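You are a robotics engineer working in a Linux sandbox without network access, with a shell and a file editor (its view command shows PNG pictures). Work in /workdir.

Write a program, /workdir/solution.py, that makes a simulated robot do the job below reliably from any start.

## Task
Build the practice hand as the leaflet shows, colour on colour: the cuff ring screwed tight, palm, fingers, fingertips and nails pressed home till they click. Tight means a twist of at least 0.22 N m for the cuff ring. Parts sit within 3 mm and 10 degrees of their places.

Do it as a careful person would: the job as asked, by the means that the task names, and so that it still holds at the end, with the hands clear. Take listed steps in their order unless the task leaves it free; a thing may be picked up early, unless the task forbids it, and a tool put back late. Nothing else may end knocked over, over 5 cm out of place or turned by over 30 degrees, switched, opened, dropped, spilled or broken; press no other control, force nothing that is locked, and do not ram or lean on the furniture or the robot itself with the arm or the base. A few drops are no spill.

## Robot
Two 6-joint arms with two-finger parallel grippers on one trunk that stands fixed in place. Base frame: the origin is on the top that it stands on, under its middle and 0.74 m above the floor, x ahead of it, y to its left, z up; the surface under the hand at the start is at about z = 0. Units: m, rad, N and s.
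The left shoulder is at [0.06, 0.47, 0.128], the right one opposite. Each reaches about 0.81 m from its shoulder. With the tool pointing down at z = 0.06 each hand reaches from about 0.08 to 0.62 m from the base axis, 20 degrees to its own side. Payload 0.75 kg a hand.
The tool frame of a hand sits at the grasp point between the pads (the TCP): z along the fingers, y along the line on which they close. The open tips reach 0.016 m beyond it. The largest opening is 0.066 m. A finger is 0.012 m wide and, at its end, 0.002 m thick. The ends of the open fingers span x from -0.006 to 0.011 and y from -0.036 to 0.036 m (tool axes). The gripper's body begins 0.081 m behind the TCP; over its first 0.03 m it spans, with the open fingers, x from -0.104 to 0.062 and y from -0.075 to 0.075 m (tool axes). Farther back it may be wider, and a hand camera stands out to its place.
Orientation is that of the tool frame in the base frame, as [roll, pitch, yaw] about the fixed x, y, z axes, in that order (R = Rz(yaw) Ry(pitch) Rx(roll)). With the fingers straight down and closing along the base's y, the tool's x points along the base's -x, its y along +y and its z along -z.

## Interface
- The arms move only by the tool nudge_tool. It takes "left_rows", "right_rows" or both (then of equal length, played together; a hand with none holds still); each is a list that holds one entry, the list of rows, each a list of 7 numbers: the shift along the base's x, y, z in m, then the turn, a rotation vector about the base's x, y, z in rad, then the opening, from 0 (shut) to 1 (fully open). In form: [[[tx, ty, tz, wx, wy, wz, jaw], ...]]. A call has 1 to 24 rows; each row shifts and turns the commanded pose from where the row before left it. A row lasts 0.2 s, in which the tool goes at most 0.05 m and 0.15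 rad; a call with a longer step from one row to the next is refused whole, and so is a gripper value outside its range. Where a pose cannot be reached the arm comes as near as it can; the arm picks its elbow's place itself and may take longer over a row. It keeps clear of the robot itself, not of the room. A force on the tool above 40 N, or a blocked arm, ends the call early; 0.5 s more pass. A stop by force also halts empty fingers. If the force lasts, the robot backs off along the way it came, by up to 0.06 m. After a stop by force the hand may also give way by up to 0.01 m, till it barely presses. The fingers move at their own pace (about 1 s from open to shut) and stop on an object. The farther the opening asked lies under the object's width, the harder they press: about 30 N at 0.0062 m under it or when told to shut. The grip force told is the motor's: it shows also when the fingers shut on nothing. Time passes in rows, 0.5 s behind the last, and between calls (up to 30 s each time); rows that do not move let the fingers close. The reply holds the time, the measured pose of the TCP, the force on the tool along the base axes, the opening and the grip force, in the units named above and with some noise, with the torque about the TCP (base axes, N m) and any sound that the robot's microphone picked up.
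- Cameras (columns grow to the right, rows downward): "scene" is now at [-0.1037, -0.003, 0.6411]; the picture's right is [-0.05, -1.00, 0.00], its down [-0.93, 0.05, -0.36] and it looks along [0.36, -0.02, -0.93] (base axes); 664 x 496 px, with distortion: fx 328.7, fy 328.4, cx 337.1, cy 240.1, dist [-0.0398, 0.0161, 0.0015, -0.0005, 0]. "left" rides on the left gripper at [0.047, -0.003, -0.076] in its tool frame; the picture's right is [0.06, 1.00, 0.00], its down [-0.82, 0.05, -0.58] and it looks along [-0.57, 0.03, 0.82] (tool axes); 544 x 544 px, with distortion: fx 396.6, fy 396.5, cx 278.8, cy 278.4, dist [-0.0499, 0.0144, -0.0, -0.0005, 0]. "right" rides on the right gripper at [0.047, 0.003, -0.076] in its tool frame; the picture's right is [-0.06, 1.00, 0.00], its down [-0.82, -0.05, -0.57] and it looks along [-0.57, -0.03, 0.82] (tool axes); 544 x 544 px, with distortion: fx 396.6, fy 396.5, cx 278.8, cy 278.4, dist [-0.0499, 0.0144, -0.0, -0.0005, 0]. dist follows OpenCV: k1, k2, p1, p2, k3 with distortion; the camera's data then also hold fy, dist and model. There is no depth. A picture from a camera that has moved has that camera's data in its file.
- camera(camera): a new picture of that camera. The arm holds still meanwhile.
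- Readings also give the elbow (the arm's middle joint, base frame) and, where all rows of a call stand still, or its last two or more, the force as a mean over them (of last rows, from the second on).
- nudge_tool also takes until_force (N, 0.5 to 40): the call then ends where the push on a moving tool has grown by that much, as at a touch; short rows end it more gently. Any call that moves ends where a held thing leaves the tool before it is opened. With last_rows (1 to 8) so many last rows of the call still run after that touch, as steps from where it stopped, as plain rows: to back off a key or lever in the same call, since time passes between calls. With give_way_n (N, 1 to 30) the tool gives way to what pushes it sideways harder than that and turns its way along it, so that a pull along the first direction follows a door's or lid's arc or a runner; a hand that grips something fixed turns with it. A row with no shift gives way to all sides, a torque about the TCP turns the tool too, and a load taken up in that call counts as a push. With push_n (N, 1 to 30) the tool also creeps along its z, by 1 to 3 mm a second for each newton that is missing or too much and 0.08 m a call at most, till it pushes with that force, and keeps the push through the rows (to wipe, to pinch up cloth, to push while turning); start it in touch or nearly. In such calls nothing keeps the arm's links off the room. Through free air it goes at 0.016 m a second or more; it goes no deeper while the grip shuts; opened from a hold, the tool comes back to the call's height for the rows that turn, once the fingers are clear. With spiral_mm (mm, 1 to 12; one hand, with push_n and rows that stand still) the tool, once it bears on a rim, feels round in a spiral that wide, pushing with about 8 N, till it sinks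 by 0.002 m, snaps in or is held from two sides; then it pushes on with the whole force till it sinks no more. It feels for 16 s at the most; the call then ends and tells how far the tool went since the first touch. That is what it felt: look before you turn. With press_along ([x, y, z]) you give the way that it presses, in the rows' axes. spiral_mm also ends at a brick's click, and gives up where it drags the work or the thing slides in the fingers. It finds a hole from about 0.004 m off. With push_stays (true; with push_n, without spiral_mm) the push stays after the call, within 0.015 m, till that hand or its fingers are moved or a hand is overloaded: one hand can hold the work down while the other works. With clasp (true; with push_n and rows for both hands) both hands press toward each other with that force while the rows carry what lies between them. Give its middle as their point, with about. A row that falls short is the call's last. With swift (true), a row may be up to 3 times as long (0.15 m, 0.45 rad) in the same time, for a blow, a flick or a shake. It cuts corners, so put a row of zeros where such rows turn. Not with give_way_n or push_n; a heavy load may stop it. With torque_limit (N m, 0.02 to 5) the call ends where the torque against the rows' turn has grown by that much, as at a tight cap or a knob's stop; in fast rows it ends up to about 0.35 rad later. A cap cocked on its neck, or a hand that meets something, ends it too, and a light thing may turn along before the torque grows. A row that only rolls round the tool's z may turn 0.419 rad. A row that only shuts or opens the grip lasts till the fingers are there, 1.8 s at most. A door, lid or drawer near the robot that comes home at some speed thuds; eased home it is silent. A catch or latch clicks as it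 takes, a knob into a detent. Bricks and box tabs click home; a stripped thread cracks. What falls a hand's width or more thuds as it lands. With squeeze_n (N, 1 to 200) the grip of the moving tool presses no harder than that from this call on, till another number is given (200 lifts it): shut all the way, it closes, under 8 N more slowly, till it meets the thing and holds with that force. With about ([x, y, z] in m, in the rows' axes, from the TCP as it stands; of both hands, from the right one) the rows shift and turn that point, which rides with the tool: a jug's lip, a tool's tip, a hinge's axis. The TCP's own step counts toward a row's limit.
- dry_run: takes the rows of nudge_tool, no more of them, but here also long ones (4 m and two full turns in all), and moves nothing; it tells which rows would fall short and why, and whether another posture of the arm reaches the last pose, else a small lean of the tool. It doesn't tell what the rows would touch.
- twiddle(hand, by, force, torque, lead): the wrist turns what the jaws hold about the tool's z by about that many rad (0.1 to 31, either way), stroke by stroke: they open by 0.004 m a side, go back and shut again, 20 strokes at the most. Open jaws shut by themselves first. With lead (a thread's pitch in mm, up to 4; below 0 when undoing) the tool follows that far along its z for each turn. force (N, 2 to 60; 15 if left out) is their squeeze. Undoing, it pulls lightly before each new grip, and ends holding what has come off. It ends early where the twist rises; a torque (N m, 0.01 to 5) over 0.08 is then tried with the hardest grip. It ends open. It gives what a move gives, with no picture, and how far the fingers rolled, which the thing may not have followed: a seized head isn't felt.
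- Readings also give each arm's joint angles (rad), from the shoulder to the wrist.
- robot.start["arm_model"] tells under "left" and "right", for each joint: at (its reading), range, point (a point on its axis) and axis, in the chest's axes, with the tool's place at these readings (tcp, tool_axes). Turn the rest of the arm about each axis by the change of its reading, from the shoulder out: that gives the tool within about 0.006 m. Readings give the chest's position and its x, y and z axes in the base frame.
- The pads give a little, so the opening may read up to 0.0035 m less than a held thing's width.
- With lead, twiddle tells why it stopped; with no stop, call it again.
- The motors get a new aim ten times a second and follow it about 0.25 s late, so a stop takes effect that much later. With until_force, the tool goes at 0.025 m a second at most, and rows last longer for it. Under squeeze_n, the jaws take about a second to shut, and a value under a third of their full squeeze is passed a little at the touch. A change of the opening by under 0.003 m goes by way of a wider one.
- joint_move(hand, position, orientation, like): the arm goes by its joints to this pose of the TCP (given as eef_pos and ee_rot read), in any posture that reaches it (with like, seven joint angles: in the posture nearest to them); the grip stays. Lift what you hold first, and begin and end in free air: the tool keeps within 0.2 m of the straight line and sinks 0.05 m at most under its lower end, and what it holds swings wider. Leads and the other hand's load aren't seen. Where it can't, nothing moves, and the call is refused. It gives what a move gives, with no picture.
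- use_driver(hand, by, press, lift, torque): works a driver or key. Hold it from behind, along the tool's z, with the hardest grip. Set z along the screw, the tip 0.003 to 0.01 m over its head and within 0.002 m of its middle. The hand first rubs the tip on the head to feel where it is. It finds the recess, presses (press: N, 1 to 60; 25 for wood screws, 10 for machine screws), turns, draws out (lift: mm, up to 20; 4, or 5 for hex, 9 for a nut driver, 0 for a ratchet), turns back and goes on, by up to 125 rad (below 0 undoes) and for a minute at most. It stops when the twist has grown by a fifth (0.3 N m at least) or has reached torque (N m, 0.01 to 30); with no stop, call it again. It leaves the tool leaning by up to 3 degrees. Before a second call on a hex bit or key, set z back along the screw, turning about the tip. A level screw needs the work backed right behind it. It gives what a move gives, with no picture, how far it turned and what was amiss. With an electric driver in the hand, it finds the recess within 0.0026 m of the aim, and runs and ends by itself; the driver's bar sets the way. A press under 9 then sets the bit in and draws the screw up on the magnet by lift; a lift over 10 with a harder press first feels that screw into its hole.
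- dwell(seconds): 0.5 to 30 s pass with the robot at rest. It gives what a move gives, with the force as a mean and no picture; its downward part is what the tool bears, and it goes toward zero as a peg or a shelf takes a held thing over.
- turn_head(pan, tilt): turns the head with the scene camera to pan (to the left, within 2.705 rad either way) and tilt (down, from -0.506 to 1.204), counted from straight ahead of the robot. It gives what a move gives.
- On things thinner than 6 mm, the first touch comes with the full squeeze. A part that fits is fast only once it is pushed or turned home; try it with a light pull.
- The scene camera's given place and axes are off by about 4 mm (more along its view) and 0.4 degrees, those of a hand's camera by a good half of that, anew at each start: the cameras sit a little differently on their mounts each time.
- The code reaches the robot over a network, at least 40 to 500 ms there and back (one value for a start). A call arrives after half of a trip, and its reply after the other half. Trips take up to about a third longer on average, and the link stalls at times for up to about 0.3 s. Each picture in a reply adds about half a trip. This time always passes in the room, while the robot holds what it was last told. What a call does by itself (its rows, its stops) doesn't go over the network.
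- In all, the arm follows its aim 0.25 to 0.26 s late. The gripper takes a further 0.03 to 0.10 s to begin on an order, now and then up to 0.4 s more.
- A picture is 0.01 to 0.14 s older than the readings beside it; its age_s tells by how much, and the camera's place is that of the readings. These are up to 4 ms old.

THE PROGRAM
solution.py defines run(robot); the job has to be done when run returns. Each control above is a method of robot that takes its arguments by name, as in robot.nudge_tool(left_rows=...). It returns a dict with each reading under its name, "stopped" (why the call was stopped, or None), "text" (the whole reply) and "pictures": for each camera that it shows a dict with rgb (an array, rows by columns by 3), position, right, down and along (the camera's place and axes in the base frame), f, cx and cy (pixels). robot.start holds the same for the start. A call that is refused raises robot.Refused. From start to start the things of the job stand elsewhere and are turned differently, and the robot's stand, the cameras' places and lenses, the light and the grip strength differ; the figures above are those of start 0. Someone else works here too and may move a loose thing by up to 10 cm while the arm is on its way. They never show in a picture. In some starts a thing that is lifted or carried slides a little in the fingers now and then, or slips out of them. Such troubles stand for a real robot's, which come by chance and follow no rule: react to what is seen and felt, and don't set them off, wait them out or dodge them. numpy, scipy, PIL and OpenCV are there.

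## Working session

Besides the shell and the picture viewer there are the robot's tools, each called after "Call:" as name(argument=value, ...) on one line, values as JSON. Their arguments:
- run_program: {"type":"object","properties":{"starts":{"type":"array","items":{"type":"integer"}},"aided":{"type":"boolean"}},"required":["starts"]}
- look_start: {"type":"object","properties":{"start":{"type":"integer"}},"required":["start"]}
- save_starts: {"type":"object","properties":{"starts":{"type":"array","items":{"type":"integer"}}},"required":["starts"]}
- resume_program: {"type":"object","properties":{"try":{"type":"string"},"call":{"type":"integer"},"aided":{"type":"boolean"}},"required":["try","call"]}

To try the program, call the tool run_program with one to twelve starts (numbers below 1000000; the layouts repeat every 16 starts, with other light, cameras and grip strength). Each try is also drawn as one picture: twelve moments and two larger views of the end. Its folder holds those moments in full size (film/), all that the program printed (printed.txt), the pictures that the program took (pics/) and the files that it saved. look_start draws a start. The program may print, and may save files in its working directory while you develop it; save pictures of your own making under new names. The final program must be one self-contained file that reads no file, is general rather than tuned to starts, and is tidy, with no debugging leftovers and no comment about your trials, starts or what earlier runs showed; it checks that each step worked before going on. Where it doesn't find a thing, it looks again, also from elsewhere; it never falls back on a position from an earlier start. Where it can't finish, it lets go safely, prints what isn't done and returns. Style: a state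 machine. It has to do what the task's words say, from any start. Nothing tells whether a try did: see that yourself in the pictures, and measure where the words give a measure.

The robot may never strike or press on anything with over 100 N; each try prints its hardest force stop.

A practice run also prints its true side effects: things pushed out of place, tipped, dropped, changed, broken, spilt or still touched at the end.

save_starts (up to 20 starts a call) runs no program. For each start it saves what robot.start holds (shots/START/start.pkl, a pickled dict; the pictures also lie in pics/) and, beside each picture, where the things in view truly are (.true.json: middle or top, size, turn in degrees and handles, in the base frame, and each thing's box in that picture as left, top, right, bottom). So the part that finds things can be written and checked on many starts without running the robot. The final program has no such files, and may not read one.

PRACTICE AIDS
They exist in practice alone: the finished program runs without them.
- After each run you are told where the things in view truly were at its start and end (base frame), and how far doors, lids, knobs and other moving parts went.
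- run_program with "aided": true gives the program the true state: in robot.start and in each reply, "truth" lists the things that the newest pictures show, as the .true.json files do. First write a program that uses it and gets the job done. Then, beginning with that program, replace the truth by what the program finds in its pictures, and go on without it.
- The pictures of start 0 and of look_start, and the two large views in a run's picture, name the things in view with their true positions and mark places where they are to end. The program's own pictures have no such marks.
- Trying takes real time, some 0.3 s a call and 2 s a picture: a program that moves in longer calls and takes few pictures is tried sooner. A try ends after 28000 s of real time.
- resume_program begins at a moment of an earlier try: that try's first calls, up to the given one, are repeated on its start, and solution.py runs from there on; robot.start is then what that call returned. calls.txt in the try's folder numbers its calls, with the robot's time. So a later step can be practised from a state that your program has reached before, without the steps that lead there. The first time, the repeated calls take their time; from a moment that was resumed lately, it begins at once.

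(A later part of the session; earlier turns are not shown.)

```bash
cd /workdir && cat src/h_find.py; cat dev.py ex_drop.py ed.py t.py; cat dim.json | tr -d ' \n' | head -c 3000
```

```text
# ---------------------------------------------------------------- finding things

# The leaflet's dark prints: middle and half sizes (mm, from the middle of its lower edge), and darkness.
PRINTS = [(107, 46, 34, 34, 1.0), (-154, 217, 46, 21, 0.9), (-102, 50, 14, 30, 0.6), (-101, 19, 17, 8, 1.0),
          (-88, 287, 115, 10, 0.55), (50, 198, 38, 13, 0.5), (50, 231, 19, 11, 0.6), (-52, 193, 28, 9, 0.45),
          (-52, 226, 11, 14, 0.5), (152, 234, 14, 14, 0.5), (154, 195, 17, 8, 0.45)]


def find_leaflet(view):
    """The leaflet's pose, and how well its prints match there."""
    wide, high, lean = DIM["leaflet"]
    pitch = 8
    x, z = np.meshgrid(np.arange(-26, 27) * pitch, np.arange(pitch, high, pitch))
    dark = sum(d * ramp(1 - np.hypot((x - x0) / a, (z - z0) / b), pitch / b) for x0, z0, a, b, d in PRINTS)
    pattern = cv2.GaussianBlur(-dark.astype(np.float32), (0, 0), 0.8)
    K = np.array([[view.f[0], 0, view.centre[0]], [0, view.f[1], view.centre[1]], [0, 0, 1]])
    grey = view.rgb.mean(-1) + 20
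    grey = grey / cv2.morphologyEx(grey, cv2.MORPH_CLOSE, np.ones((41, 41), np.uint8))
    grey = cv2.undistort(cv2.GaussianBlur(grey - 1, (0, 0), 2), K, view.dist)

    def match(facing, distance):
        T = pose(-distance * level(facing), rot_z(facing + np.pi / 2) @ rot_x(-lean * DEG))
        strip = (inv(view.T) @ T)[:3][:, (0, 2, 3)] @ np.array([[pitch, 0, -100 * pitch], [0, pitch, pitch], [0, 0, 1000]])
        seen = cv2.warpPerspective(grey, K @ strip, (201, len(z)), flags=cv2.INTER_LINEAR | cv2.WARP_INVERSE_MAP)
        scores = cv2.matchTemplate(seen, pattern, cv2.TM_CCOEFF_NORMED)[0]
        return float(scores.max()), facing, distance, T @ pose([(scores.argmax() - 74) * pitch * MM, 0, 0])

    best = max((match(a, d) for a in np.arange(0, 360, 4) * DEG for d in np.arange(0.0, 0.7, 0.012)), key=lambda m: m[0])
    best = max((match(best[1] + a, best[2] + d) for a in np.arange(-4, 5) * DEG for d in np.arange(-6, 7) * 0.003),
               key=lambda m: m[0])
    return best[3], best[0]


CELL = 0.002
GROUND = np.stack(np.meshgrid(np.arange(-0.12, 0.62, CELL), np.arange(-0.62, 0.62, CELL), indexing="ij"), -1)


def from_above(view, image, z):
    points = np.concatenate([GROUND, np.full(GROUND.shape[:2] + (1,), z)], -1)
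    uv = view.project(points.reshape(-1, 3)).reshape(GROUND.shape).astype(np.float32)
    return cv2.remap(image.astype(np.float32), uv, None, cv2.INTER_LINEAR)


def find_slabs(view, world):
    """The poses of the base and of the two boards: dark shapes on the pale table, clear of the robot's feet."""
    dark = 2 * from_above(view, view.mask(DARK), 0.011) - 1
    for T, _, radius in furniture(world)[2:]:
        dark[norm(GROUND - T[:2, 3]) < 0.88 * radius] = -0.2
    patch = np.stack(np.meshgrid(*[np.arange(-78, 79) * CELL] * 2, indexing="ij"), -1)
    found = []
    for half, radius in [(np.array(DIM["board"][:2]) * MM / 2, 0)] * 2 + [(np.zeros(2), DIM["base"][0] * MM)]:
        def gap_to(points, turn):
            return outside(*np.moveaxis(np.abs(points @ rot_z(turn)[:2, :2]) - half, -1, 0)) - radius

        best = (-9,)
        for turn in np.arange(0, 180, 180 if radius else 4) * DEG:
            d = gap_to(patch, turn)
            inside, around = (d < 0) & (d > -0.03), (d > 0.002) & (d < 0.014)
            pattern = (inside / inside.sum() - around / around.sum()).astype(np.float32)
            scores = cv2.filter2D(dark, -1, pattern, borderType=cv2.BORDER_CONSTANT) / 2
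            at = np.unravel_index(scores.argmax(), scores.shape)
            best = max(best, (scores[at], turn, at))
        score, turn, at = best
        dark[gap_to(GROUND - GROUND[at], turn) < 0.002] = -1
        found.append((pose([*GROUND[at], 0], rot_z(turn)), score))
    return found


def tell_boards(view, poses):
    """The poses of the nail board and the finger board; the first is the one that has a side without pegs."""
    specks = cv2.morphologyEx(view.rgb.min(-1), cv2.MORPH_TOPHAT, np.ones((11, 11), np.uint8))
    specks = cv2.dilate(specks, np.ones((5, 5), np.uint8))
    pitch, row = DIM["finger board"]
    pegs = np.array([(k * pitch, row, 14) for k in range(-2, 3)]) * MM

    def dotted(T):
        u, v = np.clip(view.project(carry(T, pegs)), 0, view.size - 1).round().astype(int).T
        return np.median(specks[v, u])

    options = [(a @ pose(turn=rot_z(turn)), b) for a, b in (poses, poses[::-1]) for turn in (0, np.pi)]
    return min(options, key=lambda option: dotted(option[0]))


Blob = namedtuple("Blob", "pixels size length point")


def painted(view, things):
    """Where these things cover the picture."""
    return Drawing(view, things).ranks > 0 if things else np.zeros(view.size[::-1], bool)


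def find_blobs(view, known):
    """Colourful patches on the table that no known thing explains: with their sizes in metres."""
    _, strength, light = traits(view.rgb)
    thin = cv2.morphologyEx(light, cv2.MORPH_BLACKHAT, np.ones((9, 9), np.uint8)) > 0.25
    mask = (view.mask(SKIN) > 0.5) | (strength > np.where(thin, 0.16, 0.28)) & (light > 0.06)
    explained = cv2.dilate(painted(view, known).astype(np.uint8), np.ones((5, 5), np.uint8))
    mask = cv2.morphologyEx((mask & (explained == 0)).astype(np.uint8), cv2.MORPH_OPEN, np.ones((2, 2), np.uint8))
    count, labels, stats, middles = cv2.connectedComponentsWithStats(mask)
    blobs = []
    for k in np.nonzero(stats[1:, 4] >= 12)[0] + 1:
        point = view.on_plane(middles[k], 0.02)[0]
        grain = carry(inv(view.T), point)[2] / view.f[0]
        size = np.sqrt(stats[k, 4]) * grain
        if 0.008 < size < 0.12 and -0.1 < point[0] < 0.58 and abs(point[1]) < 0.52:
            blob = (labels == k).astype(np.uint8)
            around = cv2.dilate(blob, np.ones((13, 13), np.uint8)) > cv2.dilate(blob, np.ones((5, 5), np.uint8))
            if np.percentile(strength[around], 65) < 0.55 * np.median(strength[blob > 0]):
                pixels = np.argwhere(blob)[:, ::-1].astype(np.int32)
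                blobs.append(Blob(pixels, size, 2 * cv2.minEnclosingCircle(pixels)[1] * grain, point))
    return blobs


Guess = namedtuple("Guess", "score name T evidence")
SPINS = np.arange(8) * 45 * DEG
SMALLEST = dict(wrist=0.027, ring=0.009, palm=0.045, finger=0.012, tip=0.012, nail=0.008)    # of a part's blob


@lru_cache(None)
def rests_of(name):
    """The turns in which a part can rest, by kind of rest; those of one kind look nearly alike."""
    shape, kind = shape_of(name), kind_of(name)
    facets = ConvexHull(shape.points).equations

    def lying(side):
        way = level(side)
        reach = -(facets[:, :3] @ shape.middle + facets[:, 3]) / np.maximum(facets[:, :3] @ way, 1e-6)
        up = -facets[reach.argmin(), :3]
        across = np.cross(up, UP) / norm(np.cross(up, UP))
        return np.array([np.cross(across, up), across, up])

    headings = rot_z(np.arange(0, 360, 15) * DEG)
    if kind == "ring":
        return [[np.eye(3)]]
    if kind == "base":
        return [list(rot_z(SPINS))]
    if kind in ("palm", "nail"):
        flat = [[turn @ lying(side)] for side in (-np.pi / 2, np.pi / 2) for turn in headings]
        return flat + [[turn] for turn in headings if kind == "palm"]
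    rolls = [lying(side) for side in SPINS]
    return [list(rot_z(SPINS))] + [[turn @ roll for roll in rolls] for turn in headings]


def ground_under(world, point):
    """The height of the board, of the base's plate or of the table."""
    for name in ("nail board", "finger board", "base"):
        if name in world.things:
            block = world[name].shape.blocks[0]
            x, y = np.abs(carry(inv(world[name].place), point)[:2]) - block[3:5] + block[6]
            if outside(x, y) < block[6]:
                return 2 * block[5]
    return 0.0


def resting(world, view, shape, turn, pixel):
    """The pose in which a part so turned rests with its middle behind this pixel."""
    high = -((shape.points - shape.middle) @ turn[2]).min()
    ground = ground_under(world, view.on_plane(pixel, high + DIM["board"][2] * MM)[0])
    return pose(view.on_plane(pixel, high + ground)[0] - turn @ shape.middle, turn)


def overlap(view, bodies, body):
    """How well the body's colours cover the same in the picture, and stop at its outline."""
    drawing = Drawing(view, bodies)
    owner, stuff = drawing.body[drawing.ranks], drawing.stuff[drawing.ranks]
    own = owner == bodies.index(body)
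    near = (cv2.dilate(own.astype(np.uint8), np.ones((25, 25), np.uint8)) > 0) & (own | (stuff != SKIN)) & (stuff != JAW)
    shares = []
    for kinds in ((SKIN,), (RED, YELLOW, GREEN, BLUE, PURPLE), (GOLD,)):
        drawn = {kind: (own & (stuff == kind))[near] for kind in kinds}
        pairs = [(is_kind, view.mask(kind)[near]) for kind, is_kind in drawn.items() if is_kind.any()]
        if pairs:
            shares.append(sum(seen[is_kind].sum() for is_kind, seen in pairs)
                          / sum(np.maximum(is_kind, seen).sum() for is_kind, seen in pairs))
    return np.mean(shares) if shares else 0.0


def try_poses(view, around, name, poses, shape=None):
    """Fits a part to the picture from each of these poses."""
    guesses = []
    for T in poses:
        upright = tilt_of(T) < 0.2
        thing = Body(shape or shape_of(name), T)
        spread = [0.008, 0.008, 0.0015] + ([1 * DEG, 1 * DEG, 20 * DEG] if upright else [12 * DEG] * 3)
        fit(view, around + [thing], [view.carrier, thing], covariance([1e-6] * 6 + spread), (9, 6, 4, 3, 2, 2))
        score = thing.match * (thing.seen > 15)
        guesses.append(Guess(score + 0.3 * overlap(view, around + [thing], thing), name, thing.T,
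                             (thing.match - 0.35) * thing.seen))
    return guesses


def recognise(world, view, around, blob, names):
    """Which of the named parts the blob is and how it rests, or None."""
    pixel, rough = blob.pixels.mean(0), []
    area = np.zeros(view.size[::-1], np.uint8)
    area[tuple(blob.pixels.T[::-1])] = 1
    area = cv2.dilate(area, np.ones((7, 7), np.uint8)) > 0
    for name in names:
        shape, (colour, _, kind) = shape_of(name), name.rpartition(" ")
        length = (shape.high - shape.low).max()
        mark = PAINT[colour] if colour else GOLD if kind == "ring" else SKIN
        if blob.size < SMALLEST[kind] or blob.size > 1.7 * length or view.mask(mark)[area].sum() < 8:
            continue
        reach = int(25 + 0.5 * abs(length - blob.length) * np.sqrt(len(blob.pixels)) / blob.size)
        for turns in rests_of(name):
            thing = Body(shape, resting(world, view, shape, turns[0], pixel))
            shift, score = slide(view, around + [thing], [thing], min(reach, 100))
            rough.append((score, name, [resting(world, view, shape, turn, pixel + shift) for turn in turns]))
    rough.sort(key=lambda entry: -entry[0])
    tried = [entry for k, entry in enumerate(rough) if k < 3 or k < 60 and len(entry[2]) > 1 and tilt_of(entry[2][0]) < 0.2]
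    guesses = [guess for score, name, poses in tried if score > 0.5 * rough[0][0]
               for guess in try_poses(view, around, name, poses)]
    return max(guesses, key=lambda guess: guess.score, default=None)


def respin(world, view, thing):
    """The thing's pose if the picture shows it turned about its own axis, else None."""
    middle = pose(thing.shape.middle * (1, 1, 0))
    poses = thing.place @ middle @ pose(turn=rot_z(SPINS)) @ inv(middle)
    guesses = try_poses(view, world.backdrop(view, [thing]), thing.name, poses, thing.shape)
    as_thought = [guess.evidence for guess in guesses if norm(gap(guess.T, thing.place)[3:]) < 12 * DEG]
    best = max(guesses, key=lambda guess: guess.evidence)
    return best.T if best.evidence > max(as_thought + [10]) + 3 else None


def recheck(world, view, thing, spread):
    """Looks at a loose part whose spin may be mistaken. Whether it shows, and whether the spin was right."""
    shows, turned = world.look(view, [thing]), None
    if thing.kind in ("base", "wrist", "finger", "tip") and world.riders(thing) == [thing] and thing.on is None:
        turned = respin(world, view, thing)
    if turned is None or norm(carry(turned, thing.shape.middle) - thing.middle) > 0.01:
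        return shows, True
    spin = heading((inv(thing.place) @ turned)[:3, 0])
    middle = pose(thing.shape.middle * (1, 1, 0))
    world.put(thing.name, thing.T @ middle @ pose(turn=rot_z(spin)) @ inv(middle), spread)
    return world.look(view, [thing]), False


# Spreads of a held part's pose, along and about the tool's axes.
GRIPPED = np.array([0.0006, 0.001, 0.0006, 2 * DEG, 2 * DEG, 2 * DEG])
PINCHED = np.array([0.0006, 0.0015, 0.0008, 3 * DEG, 2 * DEG, 4 * DEG])      # a nail, which the jaws may turn a little
CREPT = np.array([0.0005, 0.0001, 0.0005, 0.3 * DEG, 1.2 * DEG, 0.5 * DEG])
SLID = np.array([0.003, 0.0006, 0.003, 5 * DEG, 7 * DEG, 7 * DEG])
PADS = np.array([PAD_MIDDLE, 0.0, 0.009])


def about_pads(T, spread):
    lever = np.eye(6)
    lever[:3, 3:] = np.cross(np.eye(3), T[:3, 3] - PADS).T
    return lever @ covariance(spread) @ lever.T


def slid_pose(world, view, thing):
    """The pose of a held part if it clearly sits otherwise in the jaws than thought, else None.
    A nail has too few clear edges to tell that, so there its colours must bear it out."""
    around, axis, across = world.backdrop(view, [thing]), thing.T[:3, 2], np.array([0.0, 1.0, 0.0])
    nail = thing.kind == "nail"

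    def tried(drop, turn, spread, reaches):
        body = Body(thing.shape, pose(PADS - drop * axis, rot(turn * DEG)) @ pose(-PADS) @ thing.T, thing.on)
        loose, prior = [thing.on, body], block_diag(1e-12 * np.eye(6), about_pads(body.T, spread))
        starts = [thing.on.T, body.T]
        line_up(view, around + [body], loose, prior, [body])
        fit(view, around + [body], loose, prior, reaches, starts)
        spin = abs(gap(body.T, thing.T)[3:] @ axis) / DEG
        return body.match * (body.seen > 8) + (overlap(view, around + [body], body) if nail else -0.005 * spin), body.T

    as_thought = tried(0, np.zeros(3), CREPT + (PINCHED if nail else GRIPPED / 2), (8, 6, 4, 3, 2, 2))[0]
    if as_thought > (1.15 if nail else 0.76):
        return None
    if nail:
        starts = [(drop * MM, angle * across) for drop in (0, 4, 8) for angle in (0, -12, 12, -28, 28)]
    else:
        starts = [(0, way * turn) for way in (-1, 1) for turn in (9 * np.cross(axis, across), 12 * axis)]
        starts += [(0, way * angle * across) for way in (-1, 1) for angle in (10, 20, 35, 50)[:2 if as_thought > 0.5 else 4]]
        starts += [(drop * np.ptp(thing.shape.points[:, 2]), np.zeros(3)) for drop in (0, 0.16)]
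    score, T = max((tried(*start, SLID * (0.55 if nail else 1), (14, 9, 6, 4, 3, 2, 2)[nail:]) for start in starts),
                   key=lambda entry: entry[0])
    return T if score > (max(as_thought + 0.35, 1.0) if nail else max(as_thought + 0.04, thing.least_match)) else None
"""loads the src pieces into one namespace, with development helpers"""
< truncated lines 281-296 >
...],[0,-s,size/2+s*centre[1]]])
    im=cv2.warpAffine(im,M,(size,size),flags=cv2.INTER_CUBIC)
    if e is not None and len(e['uv']):
        off,sc=find_edges(view,e,2)
        for uv,o,c in zip(e['uv']@M[:,:2].T+M[:,2],off,sc):
            cv2.circle(im,tuple(int(x) for x in np.round(uv*4)),3,(0,255,0) if c>.15 and abs(o)<1 else (255,0,255),-1,cv2.LINE_AA,2)
    cv2.putText(im,label,(2,12),0,0.42,(255,255,0),1,cv2.LINE_AA)
    return im
def grid(ims,out='/workdir/v/m.png',cols=5):
    ims=list(ims); cols=min(cols,len(ims)); ims+= [np.zeros_like(ims[0])]*(-len(ims)%cols)
    Image.fromarray(np.vstack([np.hstack(ims[i:i+cols]) for i in range(0,len(ims),cols)])).save(out)
def myname(n):
    for k in ('base','wrist','ring','palm'):
        if k in n: return k
    if 'board' in n or n=='leaflet': return n
    return n.split('-')[0].split()[0]+(' nail' if 'nail' in n else ' tip' if 'tip' in n else ' finger')
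def true_pose(t):
    s=shape_of(myname(t['name'])); R=rot_z(t['yaw']*DEG); m=s.middle.copy(); m[2]=0
    return pose(np.r_[t['centre'][:2],t['foot_top_z'][0]+(0.006 if 'nail tip' in t['name'] else 0)]-R@m,R)
def layout(start):
    T={}
    for f in glob.glob(f'/workdir/shots/{start%16}/pics/*.true.json'):
        d=json.load(open(f)); T.update({myname(x['name']):x for x in (d if isinstance(d,list) else d['things'])})
    return T
class Tap:
    """stands in for the robot: counts calls, keeps truth and prints unusual text"""
    def __init__(s,robot): s.r=robot; s.start=robot.start; s.Refused=robot.Refused; s.n=0; s.pics=0; s.truth={}; s.note(robot.start); s.clock=0
    def note(s,r): s.now={myname(t['name']):t for t in r.get('truth',[])}; s.truth.update({myname(t['name']):t for t in r.get('truth',[])}); s.clock=r.get('clock',getattr(s,'clock',0))
    def __getattr__(s,k):
        def f(**kw):
            if s.n>s.__dict__.get('limit',1e9): raise Stop()
            r=getattr(s.r,k)(**kw); s.n+=1; s.pics+=k=='camera'; s.note(r)
            extra=[l for l in r['text'].split('\n') if l and not l.startswith(('clock','left_','right_','chest','head pan','left joints allow','right joints allow','picture','The picture','stops so far'))]
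            if k not in('camera',) and extra: print('   [%d %s]'%(s.n,k),*dict.fromkeys(x.replace('; the commanded pose is now the measured one','; RESET') for x in extra))
            return r
        return f
class Fixed:
    def __init__(s): s.T=np.eye(4)
def shot(s): return pickle.load(open(f'/workdir/shots/{s}/start.pkl','rb'))
def scene_view(pic): return View(pic,Fixed(),camera_pose(pic))
class Dummy:
    def __init__(s,start): s.start=start
def keep(view):
    """a view, frozen, small enough to store"""
    import copy
    v=copy.copy(view); v.masks={}; v.carrier=Fixed(); v.carrier.T=view.carrier.T.copy(); v.rgb=np.clip(view.rgb*200,0,65535).astype(np.uint16); return v
def thaw(v):
    v.rgb=v.rgb.astype(np.float32)/200 if v.rgb.dtype==np.uint16 else v.rgb; return v
def lying_pose(t,roll=0.):
    n=myname(t['name']); s=shape_of(n); R=rot_z(t['yaw']*DEG)@rot_x(t['tilt']*DEG)@rot_z(roll*(n!='palm'))
    return pose(np.array(t['centre'])-R@s.middle,R)
def quiet(): sys.stdout=open('log.txt','w',buffering=1)
Fixed.chain=lambda s:[s]
Fixed.place=property(lambda s:s.T)
def errors(w,truth):
    out=[]
    for n,t in w.things.items():
        if n in truth and n!='leaflet':
            x=truth[n]; e=(t.middle-x['centre'])*1e3; dy=wrap(heading(t.place[:3,0])-x['yaw']*DEG)/DEG*(n!='ring')
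            if x['tilt']>30: dy=0
            out.append((n,e.round(1).tolist(),round(float(dy)),round(tilt_of(t.place)/DEG-x['tilt'])))
    return out
def spy():
    """logs looks and keeps small overlays"""
    look=World.look
    def wrapped(w,view,subjects=(),**k):
        t0=time.time(); arm=view.carrier; before=arm.T; rel=[inv(arm.T)@s.place for s in subjects]
        ok=look(w,view,subjects,**k)
        if subjects:
            print('  look %d %s %s'%(w.robot.n,arm.side[0],'ok' if ok else 'FAIL'),*['|%s m%.2f n%d d%s'%(s.name,s.match,s.seen,np.round(gap(s.place,arm.T@x)*U,1).tolist()) for s,x in zip(subjects,rel)])
            s=subjects[-1]; d=norm(s.middle-view.T[:3,3]); r=float(np.clip(396*.75*norm(s.shape.high-s.shape.low)/d,110,280))
            m=[(b,b.mute,b.match,b.seen) for b in list(w.things.values())]
            for b in subjects: b.mute=False
            im=overlay(view,w.in_sight(view)+[arm.jaws],r=r,centre=view.project(s.middle)[0],size=380,label='%d %s %s'%(w.robot.n,s.name,'' if ok else 'FAIL'))
            Image.fromarray(im).save('o_%04d.jpg'%w.robot.n,quality=88)
        return ok
    World.look=wrapped
    g=globals(); rec=g['recognise']; rs=g['respin']
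    def recognise(w,view,around,blob,names):
        t0=time.time(); x=rec(w,view,around,blob,names); print('  recognise',w.robot.n,blob.point,'%.3f'%blob.size,x and (x.name,round(float(x.score),2),round(tilt_of(x.T)/DEG)),'%.1fs'%(time.time()-t0)); return x
    def respin(w,view,thing):
        x=rs(w,view,thing)
        if x is not None: print('  RESPIN',w.robot.n,thing.name,gap(x,thing.place)*U)
        return x
    g['recognise']=recognise; g['respin']=respin
    sp=g['slid_pose']
    def slid_pose(w,view,thing):
        x=sp(w,view,thing)
        if x is not None: print('  SLID',w.robot.n,thing.name,(gap(x,thing.T)*U).round(1).tolist())
        return x
    g['slid_pose']=slid_pose
def dump(w,name):
    r=w.robot; hold=[w,w.head]+w.arms
    for x in hold: x.robot=None
    pickle.dump((w,r.n,r.truth),open(name,'wb'))
    for x in hold: x.robot=r
def sheet(run,first=0,count=24,cols=6,size=300,pick=None):
    F=sorted(glob.glob(f'/workdir/runs/{run}*/o_*.jpg')); F=[f for f in F if (int(f[-8:-4]) in pick if pick else int(f[-8:-4])>=first)][:count]
    grid([np.array(Image.open(f).resize((size,size),Image.LANCZOS)) for f in F],cols=cols)
def trace():
    """logs the states and the details of inserting"""
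    g=globals()
    for st in State:
        n=st.name.lower()
        if hasattr(Job,n):
            def wrap_(fn,n):
                def f(job):
                    h=job.handling; t0=time.time()
                    print('#%d %s %s %s'%(job.world.robot.n,n.upper(),job.task,desc(h.move) if h and n in('approach','carry') else ''))
                    if n in('choose',): checkpoint(job)
                    return fn(job)
                return f
            setattr(Job,n,wrap_(getattr(Job,n),n))
    def after(cls,n,text):
        fn=getattr(cls,n)
        def f(s,*a,**k):
            r=fn(s,*a,**k); t=text(s,r,*a)
            if t: print('   ',n,t)
            return r
        setattr(cls,n,f)
    def off(h): return '%d off %s F %s w%.1f'%(h.world.robot.n,np.round(gap(inv(h.goal)@h.thing.place,np.eye(4))*U,1).tolist(),h.arm.force.round().tolist(),h.arm.width*1e3)
    for n in ('lower','press','draw_out'): after(Handling,n,lambda h,r,*a:off(h))
    after(Handling,'lift',lambda h,r:'%s in hand %s w%.1f'%(r,np.round(gap(h.thing.T,inv(h.move.hold.pose))*U,1).tolist(),h.arm.width*1e3))
    after(Arm,'settle',lambda a,r,T,p,*_:'%d %s'%(a.robot.n,np.round((carry(a.T,p)-carry(T,p))*1e3,1).tolist()))
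    after(Arm,'roll',lambda a,r,x,*_:'%d %s by %.0f q6 %.0f Tz %.2f F %s z %.1f'%(a.robot.n,r,x/DEG,a.q[5]/DEG,a.torque[2],a.force.round().tolist(),a.T[2,3]*1e3))
    def pushed(a,r,*_):
        h=JOB[0].handling
        return h and a.held and '%s lag %s'%(off(h),np.round((a.aim-a.q-lag_of(a.q)[0]-a.bias)/DEG,1).tolist())
    after(Arm,'push',pushed)
    after(Arm,'grip',lambda a,r,x:x==0 and '%d w%.1f f%.0f'%(a.robot.n,a.width*1e3,a.reply[a.side+'_gripper_force']))
    after(Handling,'touch_ground',lambda h,r:'%s low %.1f'%(np.round(gap(h.thing.place,h.arm.T@inv(h.move.hold.pose))*U,1).tolist(),carry(h.arm.T,jaw_points(.02))[:,2].min()*1e3))
    after(Turning,'screw',lambda s,r,*a:'%.0f %s %s'%(r[0]/DEG,r[1],truth_of(s.world,'ring','base')))
    after(Turning,'move_base',lambda s,r,goal:'left %s %s'%(gap(goal,s.world['base'].place)*U,truth_of(s.world,'base')))
    after(Handling,'let_go',lambda h,r:true_off(h.world,h.thing.name))
    after(Survey,'run',lambda s,r,*a:'missing %s bad %s'%(s.missing(),[e for e in errors(s.world,s.world.robot.truth) if norm(e[1])>7 or abs(e[2])>8 or abs(e[3])>8]))
def truth_of(w,*names): return [(n,t['centre'],t['yaw'],t['tilt'],t['foot_top_z']) for n in names for t in [w.robot.truth.get(n)] if t]
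def true_off(w,n):
    T=w.robot.truth
    if n not in T or 'base' not in T: return 'no truth'
    return 'TRUE %s %s tilt %s'%(n,np.round(gap(inv(true_pose(T['base'])@goal_of(n))@true_pose(T[n]),np.eye(4))*U)[[0,1,2,5]].tolist(),T[n]['tilt'])
def desc(m):
    R=m.hold.pose[:3,:3]; return '%s %.1f L%d b%d%s'%(m.arm.side[0],m.cost,round(np.arccos(np.clip(-R[2,2],-1,1))/DEG)*(1 if R[2,0]<1e-6 else -1),round(heading(-R[:,1])/DEG+90)%360,'' if m.final else ' ->(%.2f,%.2f)'%tuple(m.goal[:2,3]))
def checkpoint(job,kind='cp',more=()):
    w=job.world; r=w.robot; hold=[w,w.head]+w.arms; bodies=list(w.things.values())+[a.jaws for a in w.arms]; shapes=[b.shape for b in bodies]
    for x in hold: x.robot=None
    for b in bodies: b.shape=None
    try: pickle.dump((job,r.n,r.truth,*more),open('%s_%04d.pkl'%(kind,r.n),'wb'))
    finally:
        for x in hold: x.robot=r
        for b,s in zip(bodies,shapes): b.shape=s
def revive(w):
    w.dress(); w.__dict__.setdefault('ghosts',{})
    for a in w.arms: a.jaws.shape=jaws_shape(a.width)
    return w
def snaps(job):
    """keeps the state before each hand picture"""
    picture=Arm.picture
    def f(arm):
        v=picture(arm); r=job.world.robot; checkpoint(job,'sn',(arm.side,r.now,sys._getframe(1).f_code.co_name)); return v
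    Arm.picture=f
def snap(run,n):
    from ts import pic
    run=glob.glob(f'/workdir/runs/{run}')[0]; job,n,_,side,now,who=pickle.load(open(f'{run}/sn_{n:04d}.pkl','rb')); w=revive(job.world); a=w.arms[side=='right']
    w.robot=Dummy(None); w.robot.n=n; w.robot.truth=now
    return job,w,View(pic(run,n,''),a,a.eye),now,who
def restore(robot,run,n):
    job,n,truth=pickle.load(open(glob.glob(f'/workdir/runs/{run}*/cp_{n:04d}.pkl')[0],'rb')); w=job.world; r=Tap(robot); r.n=n; r.truth=truth
    for x in [w,w.head]+w.arms: x.robot=r
    revive(w); job.__dict__.setdefault('last',None); job.__dict__.setdefault('owed',0); return job
class Stop(Exception): pass
JOB=[None]
def drive(robot,resume=None,until=None,calls=4000,choose=None):
    """runs the job with logging; until: a part after which to stop"""
    import traceback
    quiet(); spy(); trace(); t0=time.time(); msg=''
    job=restore(robot,*resume) if resume else Job(Tap(robot)); r=job.world.robot; r.limit=r.n+calls; snaps(job); JOB[0]=job
    Job.choose0=choose or Job.choose
    Job.choose=lambda s:(_ for _ in ()).throw(Stop()) if until and all(s.world.is_seated(n) for n in until) else Job.choose0(s)
    if resume: Job.ready=lambda s: State.CHOOSE
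    try: job.run()
    except Stop: msg='stopped'
    except Exception as e: traceback.print_exc(file=sys.stdout); msg=repr(e)
    sys.stdout=sys.__stdout__
    print(msg,'seated',sum(job.world.is_seated(n) for n in PARTS),'owed',job.world.clicks_owed,'tight',job.tight,dict(job.setbacks),r.n,'calls',round(time.time()-t0),'s')
import dev
from dev import *
def go(robot,resume,drops,calls=600,seed=0,**k):
    """lets the named parts fall once on their way"""
    rng=np.random.default_rng(seed); carry0=Job.carry; left=list(drops)
    def carry_(job):
        h=job.handling; a=h.arm
        if h.thing.name in left:
            left.remove(h.thing.name)
            goal=a.joints_at(h.tool_at(0.05)); path=Space(job.world,a,load=a.held,at_once=True).route(a.q,goal,a.width)
            Q=np.concatenate([np.linspace(x,y,12) for x,y in zip([a.q]+path,path)]); d=np.cumsum(np.r_[0,sweep(Q[1:],Q[:-1])])
            q=Q[np.searchsorted(d,d[-1]*rng.uniform(.25,.8))]
            travel(job.world,a,q); print('DROP at',a.T[:3,3]); a.grip(0.02); a.grip(0)
        return carry0(job)
    Job.carry=carry_
    dev.drive(robot,resume=resume,calls=calls,**k)
def edit(p,*pairs):
    p='/workdir/'+p; s=open(p).read()
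    for a,b in pairs:
        if isinstance(a,tuple):
            i=s.index(a[0]); j=s.index(a[1],i) if a[1] else len(s); s=s[:i]+b+s[j:]; continue
        assert s.count(a)==1,(p,s.count(a),a[:60])
        s=s.replace(a,b)
    open(p,'w').write(s)
from tp import *
w=loadw('runs/034_start4/cp_0882.pkl'); P=Planner(w)
print(w['base'].place[:2,3],heading(w['base'].place[:3,0])/DEG)
for n in ('green nail','yellow nail','red nail'):
    t=w[n]; h=holds_of(n); tk=P.taking(t); se=P.seating(t); e=h.width>.005
    print(n,t.place[:3,3],'up',t.place[2,:3],'head',heading(t.place[:3,2])/DEG)
    for k in np.flatnonzero(e):
        T=t.place@h.poses[k]
        if T[2,2]<-.6: print('  L%d b%d'%(h.lean[k],h.bearing[k]*10),'take',tk[:,k],'seat',se[:,k],'low jaw %.1f'%(carry(T,jaw_points(.014))[:,2].min()*1e3),'gripper %.1f'%((carry(T,GRIPPER[:,:3])[:,2]-GRIPPER[:,3]).min()*1e3))
    print('  other side',[(int(h.lean[k]),se[:,k].round(1).tolist()) for k in np.flatnonzero(e) if (t.place@h.poses[k])[2,2]>=-.6])
{"base":[59.8,13,24.6,26],"basepeg":[16.8,10.5,12,12,1.5],"wrist":[24.3,4,19.9,18.5,19.6,16.4,20,15.8,36],"wristpeg":[16.8,10.5,12,13,1.5],"ring":[28.8,11,28.4,21.1,15],"peg":[8.4,5.25,6,9,1.2],"band":[3,4],"palmbody":[[0,-19.8,22.1,15.9],[12,-22.1,23.3,16.9],[20,-26.5,28.5,16.3],[32,-33.0,34.8,15.3],[50,-39.7,42.5,14.0],[70,-41.2,46.4,12.6],[82,-41.4,47.6,11.0]],"palmthumb":[[11.7,-26.1,-15.9,1.2],[17,-50.4,-15.2,7.8],[22,-65.6,-16.7,10.2],[28,-73.2,-22.6,12.6],[35,-76.2,-35.2,12.7],[42,-76.2,-49.6,9.7]],"redstub":[-64.5,50,11.1],"yellowstub":[-33,96,9.8],"greenstub":[-9,100,10.1],"bluestub":[15,96,9.5],"purplestub":[37.5,88,8.9],"fingerprofile":[[0.1,1.03,-0.0,1.0],[0.2,1.03,-0.01,1.0],[0.3,1.02,0.03,0.99],[0.4,1.0,0.12,0.97],[0.45,0.98,0.25,0.95],[0.5,0.96,0.38,0.93],[0.6,1.01,0.58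,0.98],[0.7,1.03,0.79,1.0],[0.8,1.02,0.95,0.99],[0.9,1.01,1.0,0.98]],"redfinger":[10.93,10.31,-5,28],"yellowfinger":[9.41,8.92,-4,40],"greenfinger":[9.72,9.23,-1,45],"bluefinger":[9.16,8.69,2,42],"purplefinger":[8.51,8.13,5,31],"tip":[0.92,0.32,7.16,1.85],"redtip":[10.3,9.95,21,36,3.1,4.7],"yellowtip":[8.94,8.57,25,40,2.6,4.3],"greentip":[9.17,8.79,28,43,2.8,4.4],"bluetip":[8.63,8.29,26,41,2.6,4.4],"purpletip":[8.07,7.73,21,36,2.4,4.0],"nail":[1.15,0.98],"nailprofile":[[0.0,0.64,0.19],[2.0,0.87,-0.12],[4.5,1.02,-0.01],[9.0,1.04,-0.06],[13.0,1.01,-0.02],[17.0,0.96,0.01],[22.0,0.87,0.08],[26.0,0.72,0.11],[28.5,0.43,0.15],[29.01,0.2,0.27]],"rednail":[16.62,5.71],"yellownail":[14.37,4.73],"greennail":[14.98,5.08],"bluenail":[13.99,4.77],"purplenail":[13.01,4.36],"board":[249.6,109.2,10],"nailboard":[48,-34,17.7],"fingerboard":[48,32],"jaw":[[15.6,-2.6,7.3,0,1.8],[-10,-11.7,12.5,2.5,12.8],[-50,-26.1,21,6.6,29.6]],"boardpeg":[7.3,4.5,5.1,6.2,-0.1],"palmpeg":[8,32.5,16.8,10.5,11.5,10.5,1.8],"leaflet":[424,302,30],"tab":[6.5,2.3,6.5,1.4],"backing":[[0,0.92],[7.7,0.98],[12,0.76]],"nailblock":[19.6,13.6,-0.3,7.4,2.7]}
```

```bash
cd /workdir && cp -r src old/src_0615 && head -22 dev.py && cat tp.py && cat lg.py && cat ov.py && cat ex_edge.py
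```

```text
"""loads the src pieces into one namespace, with development helpers"""
import glob,pickle,json,os,sys,time
def _load():
    g=globals()
    if not os.path.exists('/workdir/src/a_size.py'): g['DIM']=json.load(open('/workdir/dim.json'))
    for f in sorted(glob.glob('/workdir/src/[a-z]_*.py')): exec(compile(open(f).read(),f,'exec'),g)
_load()
np.set_printoptions(precision=2,suppress=True,linewidth=220)
from PIL import Image
U=np.array([1e3]*3+[57.3]*3)
def overlay(view,bodies,r=None,centre=None,size=400,label='',flip=True):
    d=Drawing(view,bodies); e=d.edges(2.5)
    im=np.clip(view.rgb,0,255).astype(np.uint8)
    if centre is None: centre=view.size/2
    if r is None: r=view.size.max()/2
    s=size/(2*r); M=np.array([[s,0,size/2-s*centre[0]],[0,s,size/2-s*centre[1]]])
    if flip: M=np.array([[-s,0,size/2+s*centre[0]],[0,-s,size/2+s*centre[1]]])
    im=cv2.warpAffine(im,M,(size,size),flags=cv2.INTER_CUBIC)
    if e is not None and len(e['uv']):
        off,sc=find_edges(view,e,2)
        for uv,o,c in zip(e['uv']@M[:,:2].T+M[:,2],off,sc):
            cv2.circle(im,tuple(int(x) for x in np.round(uv*4)),3,(0,255,0) if c>.15 and abs(o)<1 else (255,0,255),-1,cv2.LINE_AA,2)
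"""offline planner test on saved worlds"""
from dev import *
import dev
def worlds():
    W={}
    for f in sorted(glob.glob('runs/02[68]*/world.pkl')): W[int(f.split('start')[1].split('/')[0])%16]=f
    for r in sorted(glob.glob('runs/0[3-9]*')):
        c=sorted(glob.glob(r+'/cp_*'))
        if c and int(c[0][-8:-4])<200: W[int(r.split('start')[1])%16]=c[0]
    return W
def loadw(f):
    w=pickle.load(open(f,'rb'))[0]; w=getattr(w,'world',w)
    for a in w.arms: a.refusals=[]; a.q=PARKED.copy(); a.T=a.pose_at(a.q)
    if w.base_home is None: w.base_home=w['base'].place[:3,3]
    return revive(w)
if __name__=='__main__':
  W=worlds()
  for k in map(int,sys.argv[1:]):
    if k not in W: continue
    w=loadw(W[k]); P=Planner(w); t0=time.time(); B=P.place_for_base()
    print('==',k,'base',w['base'].place[:2,3],round(heading(w['base'].place[:3,0])/DEG),'->',B[:2,3],round(heading(B[:3,0])/DEG),'%.0fs'%(time.time()-t0),end=' ')
    w['base'].T=B; out=[]; tot=0
    for step in STEPS:
        left=[n for n in step if n in w.things]
        while left:
            name=P.order(left,B,{n:P.fetching(n,B) for n in left})[1][0]; t=w[name]
            for k in range(4):
                m=P.move(t,P.taking(t)); tot+=m.cost*(k==0)
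                if m.cost>2.5 or k: out.append(name+':'+desc(m))
                if m.final or not np.isfinite(m.cost): break
                w.put(name,m.goal,STANDING,m.on)
            p,T=seat_of(name); w.put(name,T,SEATED,w[p]); left.remove(name)
    print('sum %.1f'%tot); print('    ',' | '.join(out),flush=True)
"""lg.py RUN [from to] [-v]: a compact view of a log"""
import sys,re,glob
a=[x for x in sys.argv[1:] if x[0]!='-']; v='-v' in sys.argv; b='-b' in sys.argv
lo,hi=(int(a[1]),int(a[2])) if len(a)>2 else (0,99999); n=0
for l in open(glob.glob(f'/workdir/runs/{a[0]}/log.txt')[0]):
    m=re.match(r'(?:#|  look |  recognise |  RESPIN |  SLID |   \[|    (?:settle|lower|press|draw_out|roll|push|grip) )(\d+)',l)
    if m: n=int(m.group(1))
    if not lo<=n<=hi: continue
    l=re.sub(r' ?stops so far: \d+, the hardest at \d+ N','',l.rstrip())
    if re.match(r'   \[\d+ \w+\]$',l): continue
    if not v:
        if re.match(r'#\d+ (CHOOSE|GRASP|CARRY|PUT|LET_GO|SURVEY)|  recognise|    roll|    settle|    screw|    press|    push|    grip|.* is in place|   \[\d+ nudge_tool\] heard: snap$',l): continue
        if l.startswith('  look') and ('FAIL' not in l or b): continue
        if l.startswith('    run missing [] bad []'): continue
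        if b and re.match(r'    (lower|draw_out|lift True|move_base)',l): continue
        if l.startswith('  look'): l=l.split(' d[')[0]
    print(re.sub(r'-0\.0\b|(?<=\d)\.0\b',lambda m:'0' if m.group(0)[0]=='-' else '',l).replace(', ',',').replace('; the commanded pose is now the measured one','')[:170])
"""ov.py RUN:n,n,n ... [-c cols] [-s size]: overlays of several runs in one sheet; a leading r shows the raw picture"""
from dev import *
from ts import pic
a=sys.argv[1:]; opt=lambda k,d:int(a[a.index(k)+1]) if k in a else d
size=opt('-s',380); ims=[]
for x in a:
    if ':' not in x: continue
    run,ns=x.split(':')
    for n in ns.split(','):
        if n[0]=='r': ims.append(np.array(Image.fromarray(pic('runs/'+run,int(n[1:]),'')['rgb'][::-1,::-1,:3].copy()).resize((size,size),Image.LANCZOS)))
        else:
            F=[f for f in sorted(glob.glob(f'runs/{run}/o_*.jpg')) if int(f[-8:-4])>=int(n)]
            ims.append(np.array(Image.open(F[0]).resize((size,size),Image.LANCZOS)))
grid(ims,cols=opt('-c',5))
import dev
from dev import *
rng=np.random.default_rng(2)
S=dict(k=0,name=None,soft=False)
def choose(job):
    world,planner=job.world,job.planner; job.handling=None; planner.failures=[]; S['k']+=1
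    lying=[t for t in world.things.values() if t.kind=='nail' and t.on is None]
    for t in lying:
        h=holds_of(t.name); taking=planner.taking(t)
        if taking.min()>30: continue
        job.task='the %s %d'%(t.name,S['k'])
        m=planner.dragging(t,taking-h.cost+3*rng.random(taking.shape)+2*(abs(h.lean)>80),np.tile(np.where(abs(h.lean)<80,0,50.),(2,1)))
        if not np.isfinite(m.cost): continue
        S['soft']=rng.random()<.35; dz=rng.choice([0,-.007]); S['drop']=rng.random()<.3
        m=m._replace(hold=m.hold._replace(pose=shifted(m.hold.pose,dz*UP)))
        print('TRY',t.name,'down' if t.place[2,1]>0 else 'up',desc(m).split()[2],'dz',dz,'soft',S['soft'],'z %.0f'%(t.middle[2]*1e3))
        job.handling=Handling(world,t,m); return State.APPROACH
    left=[t for t in world.things.values() if t.kind=='nail' and t.on is not None]
    if not left: raise Stop()
    t=min(left,key=lambda t:planner.taking(t).min()+2*rng.random()); h=holds_of(t.name); c=planner.taking(t); a,k=np.unravel_index(c.argmin(),c.shape)
    spot=min(planner.free_spots(t,.03)[:4],key=lambda T:norm(T[:3,3]-t.middle)); S['drop']=True; S['soft']=False; job.task='the %s %d'%(t.name,S['k'])
    job.handling=Handling(world,t,Move(c.min(),world.arms[a],h[k],None,pose(spot[:3,3],t.place[:3,:3]),False)); return State.APPROACH
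def go(robot):
    grip0=Arm.grip; carry0=Job.carry
    def grip(a,width):
        if width==0 and S['soft'] and a.held is None:
            a.jaw=0; a.send([np.zeros(7)]*2,squeeze_n=7); print('    soft w%.1f'%(a.width*1e3)); a.send([np.zeros(7)]*2,squeeze_n=200); return
        grip0(a,width)
    def carry_(job):
        h=job.handling; a=h.arm
        if S['drop']:
            S['drop']=False; travel(job.world,a,a.joints_at(h.tool_at(0.06))); print('DROP'); a.grip(0.03); a.held=None; job.world.forget(h.thing); return State.RECOVER
        return carry0(job)
    Arm.grip=grip; Job.carry=carry_
    dev.drive(robot,calls=440,choose=choose)
```

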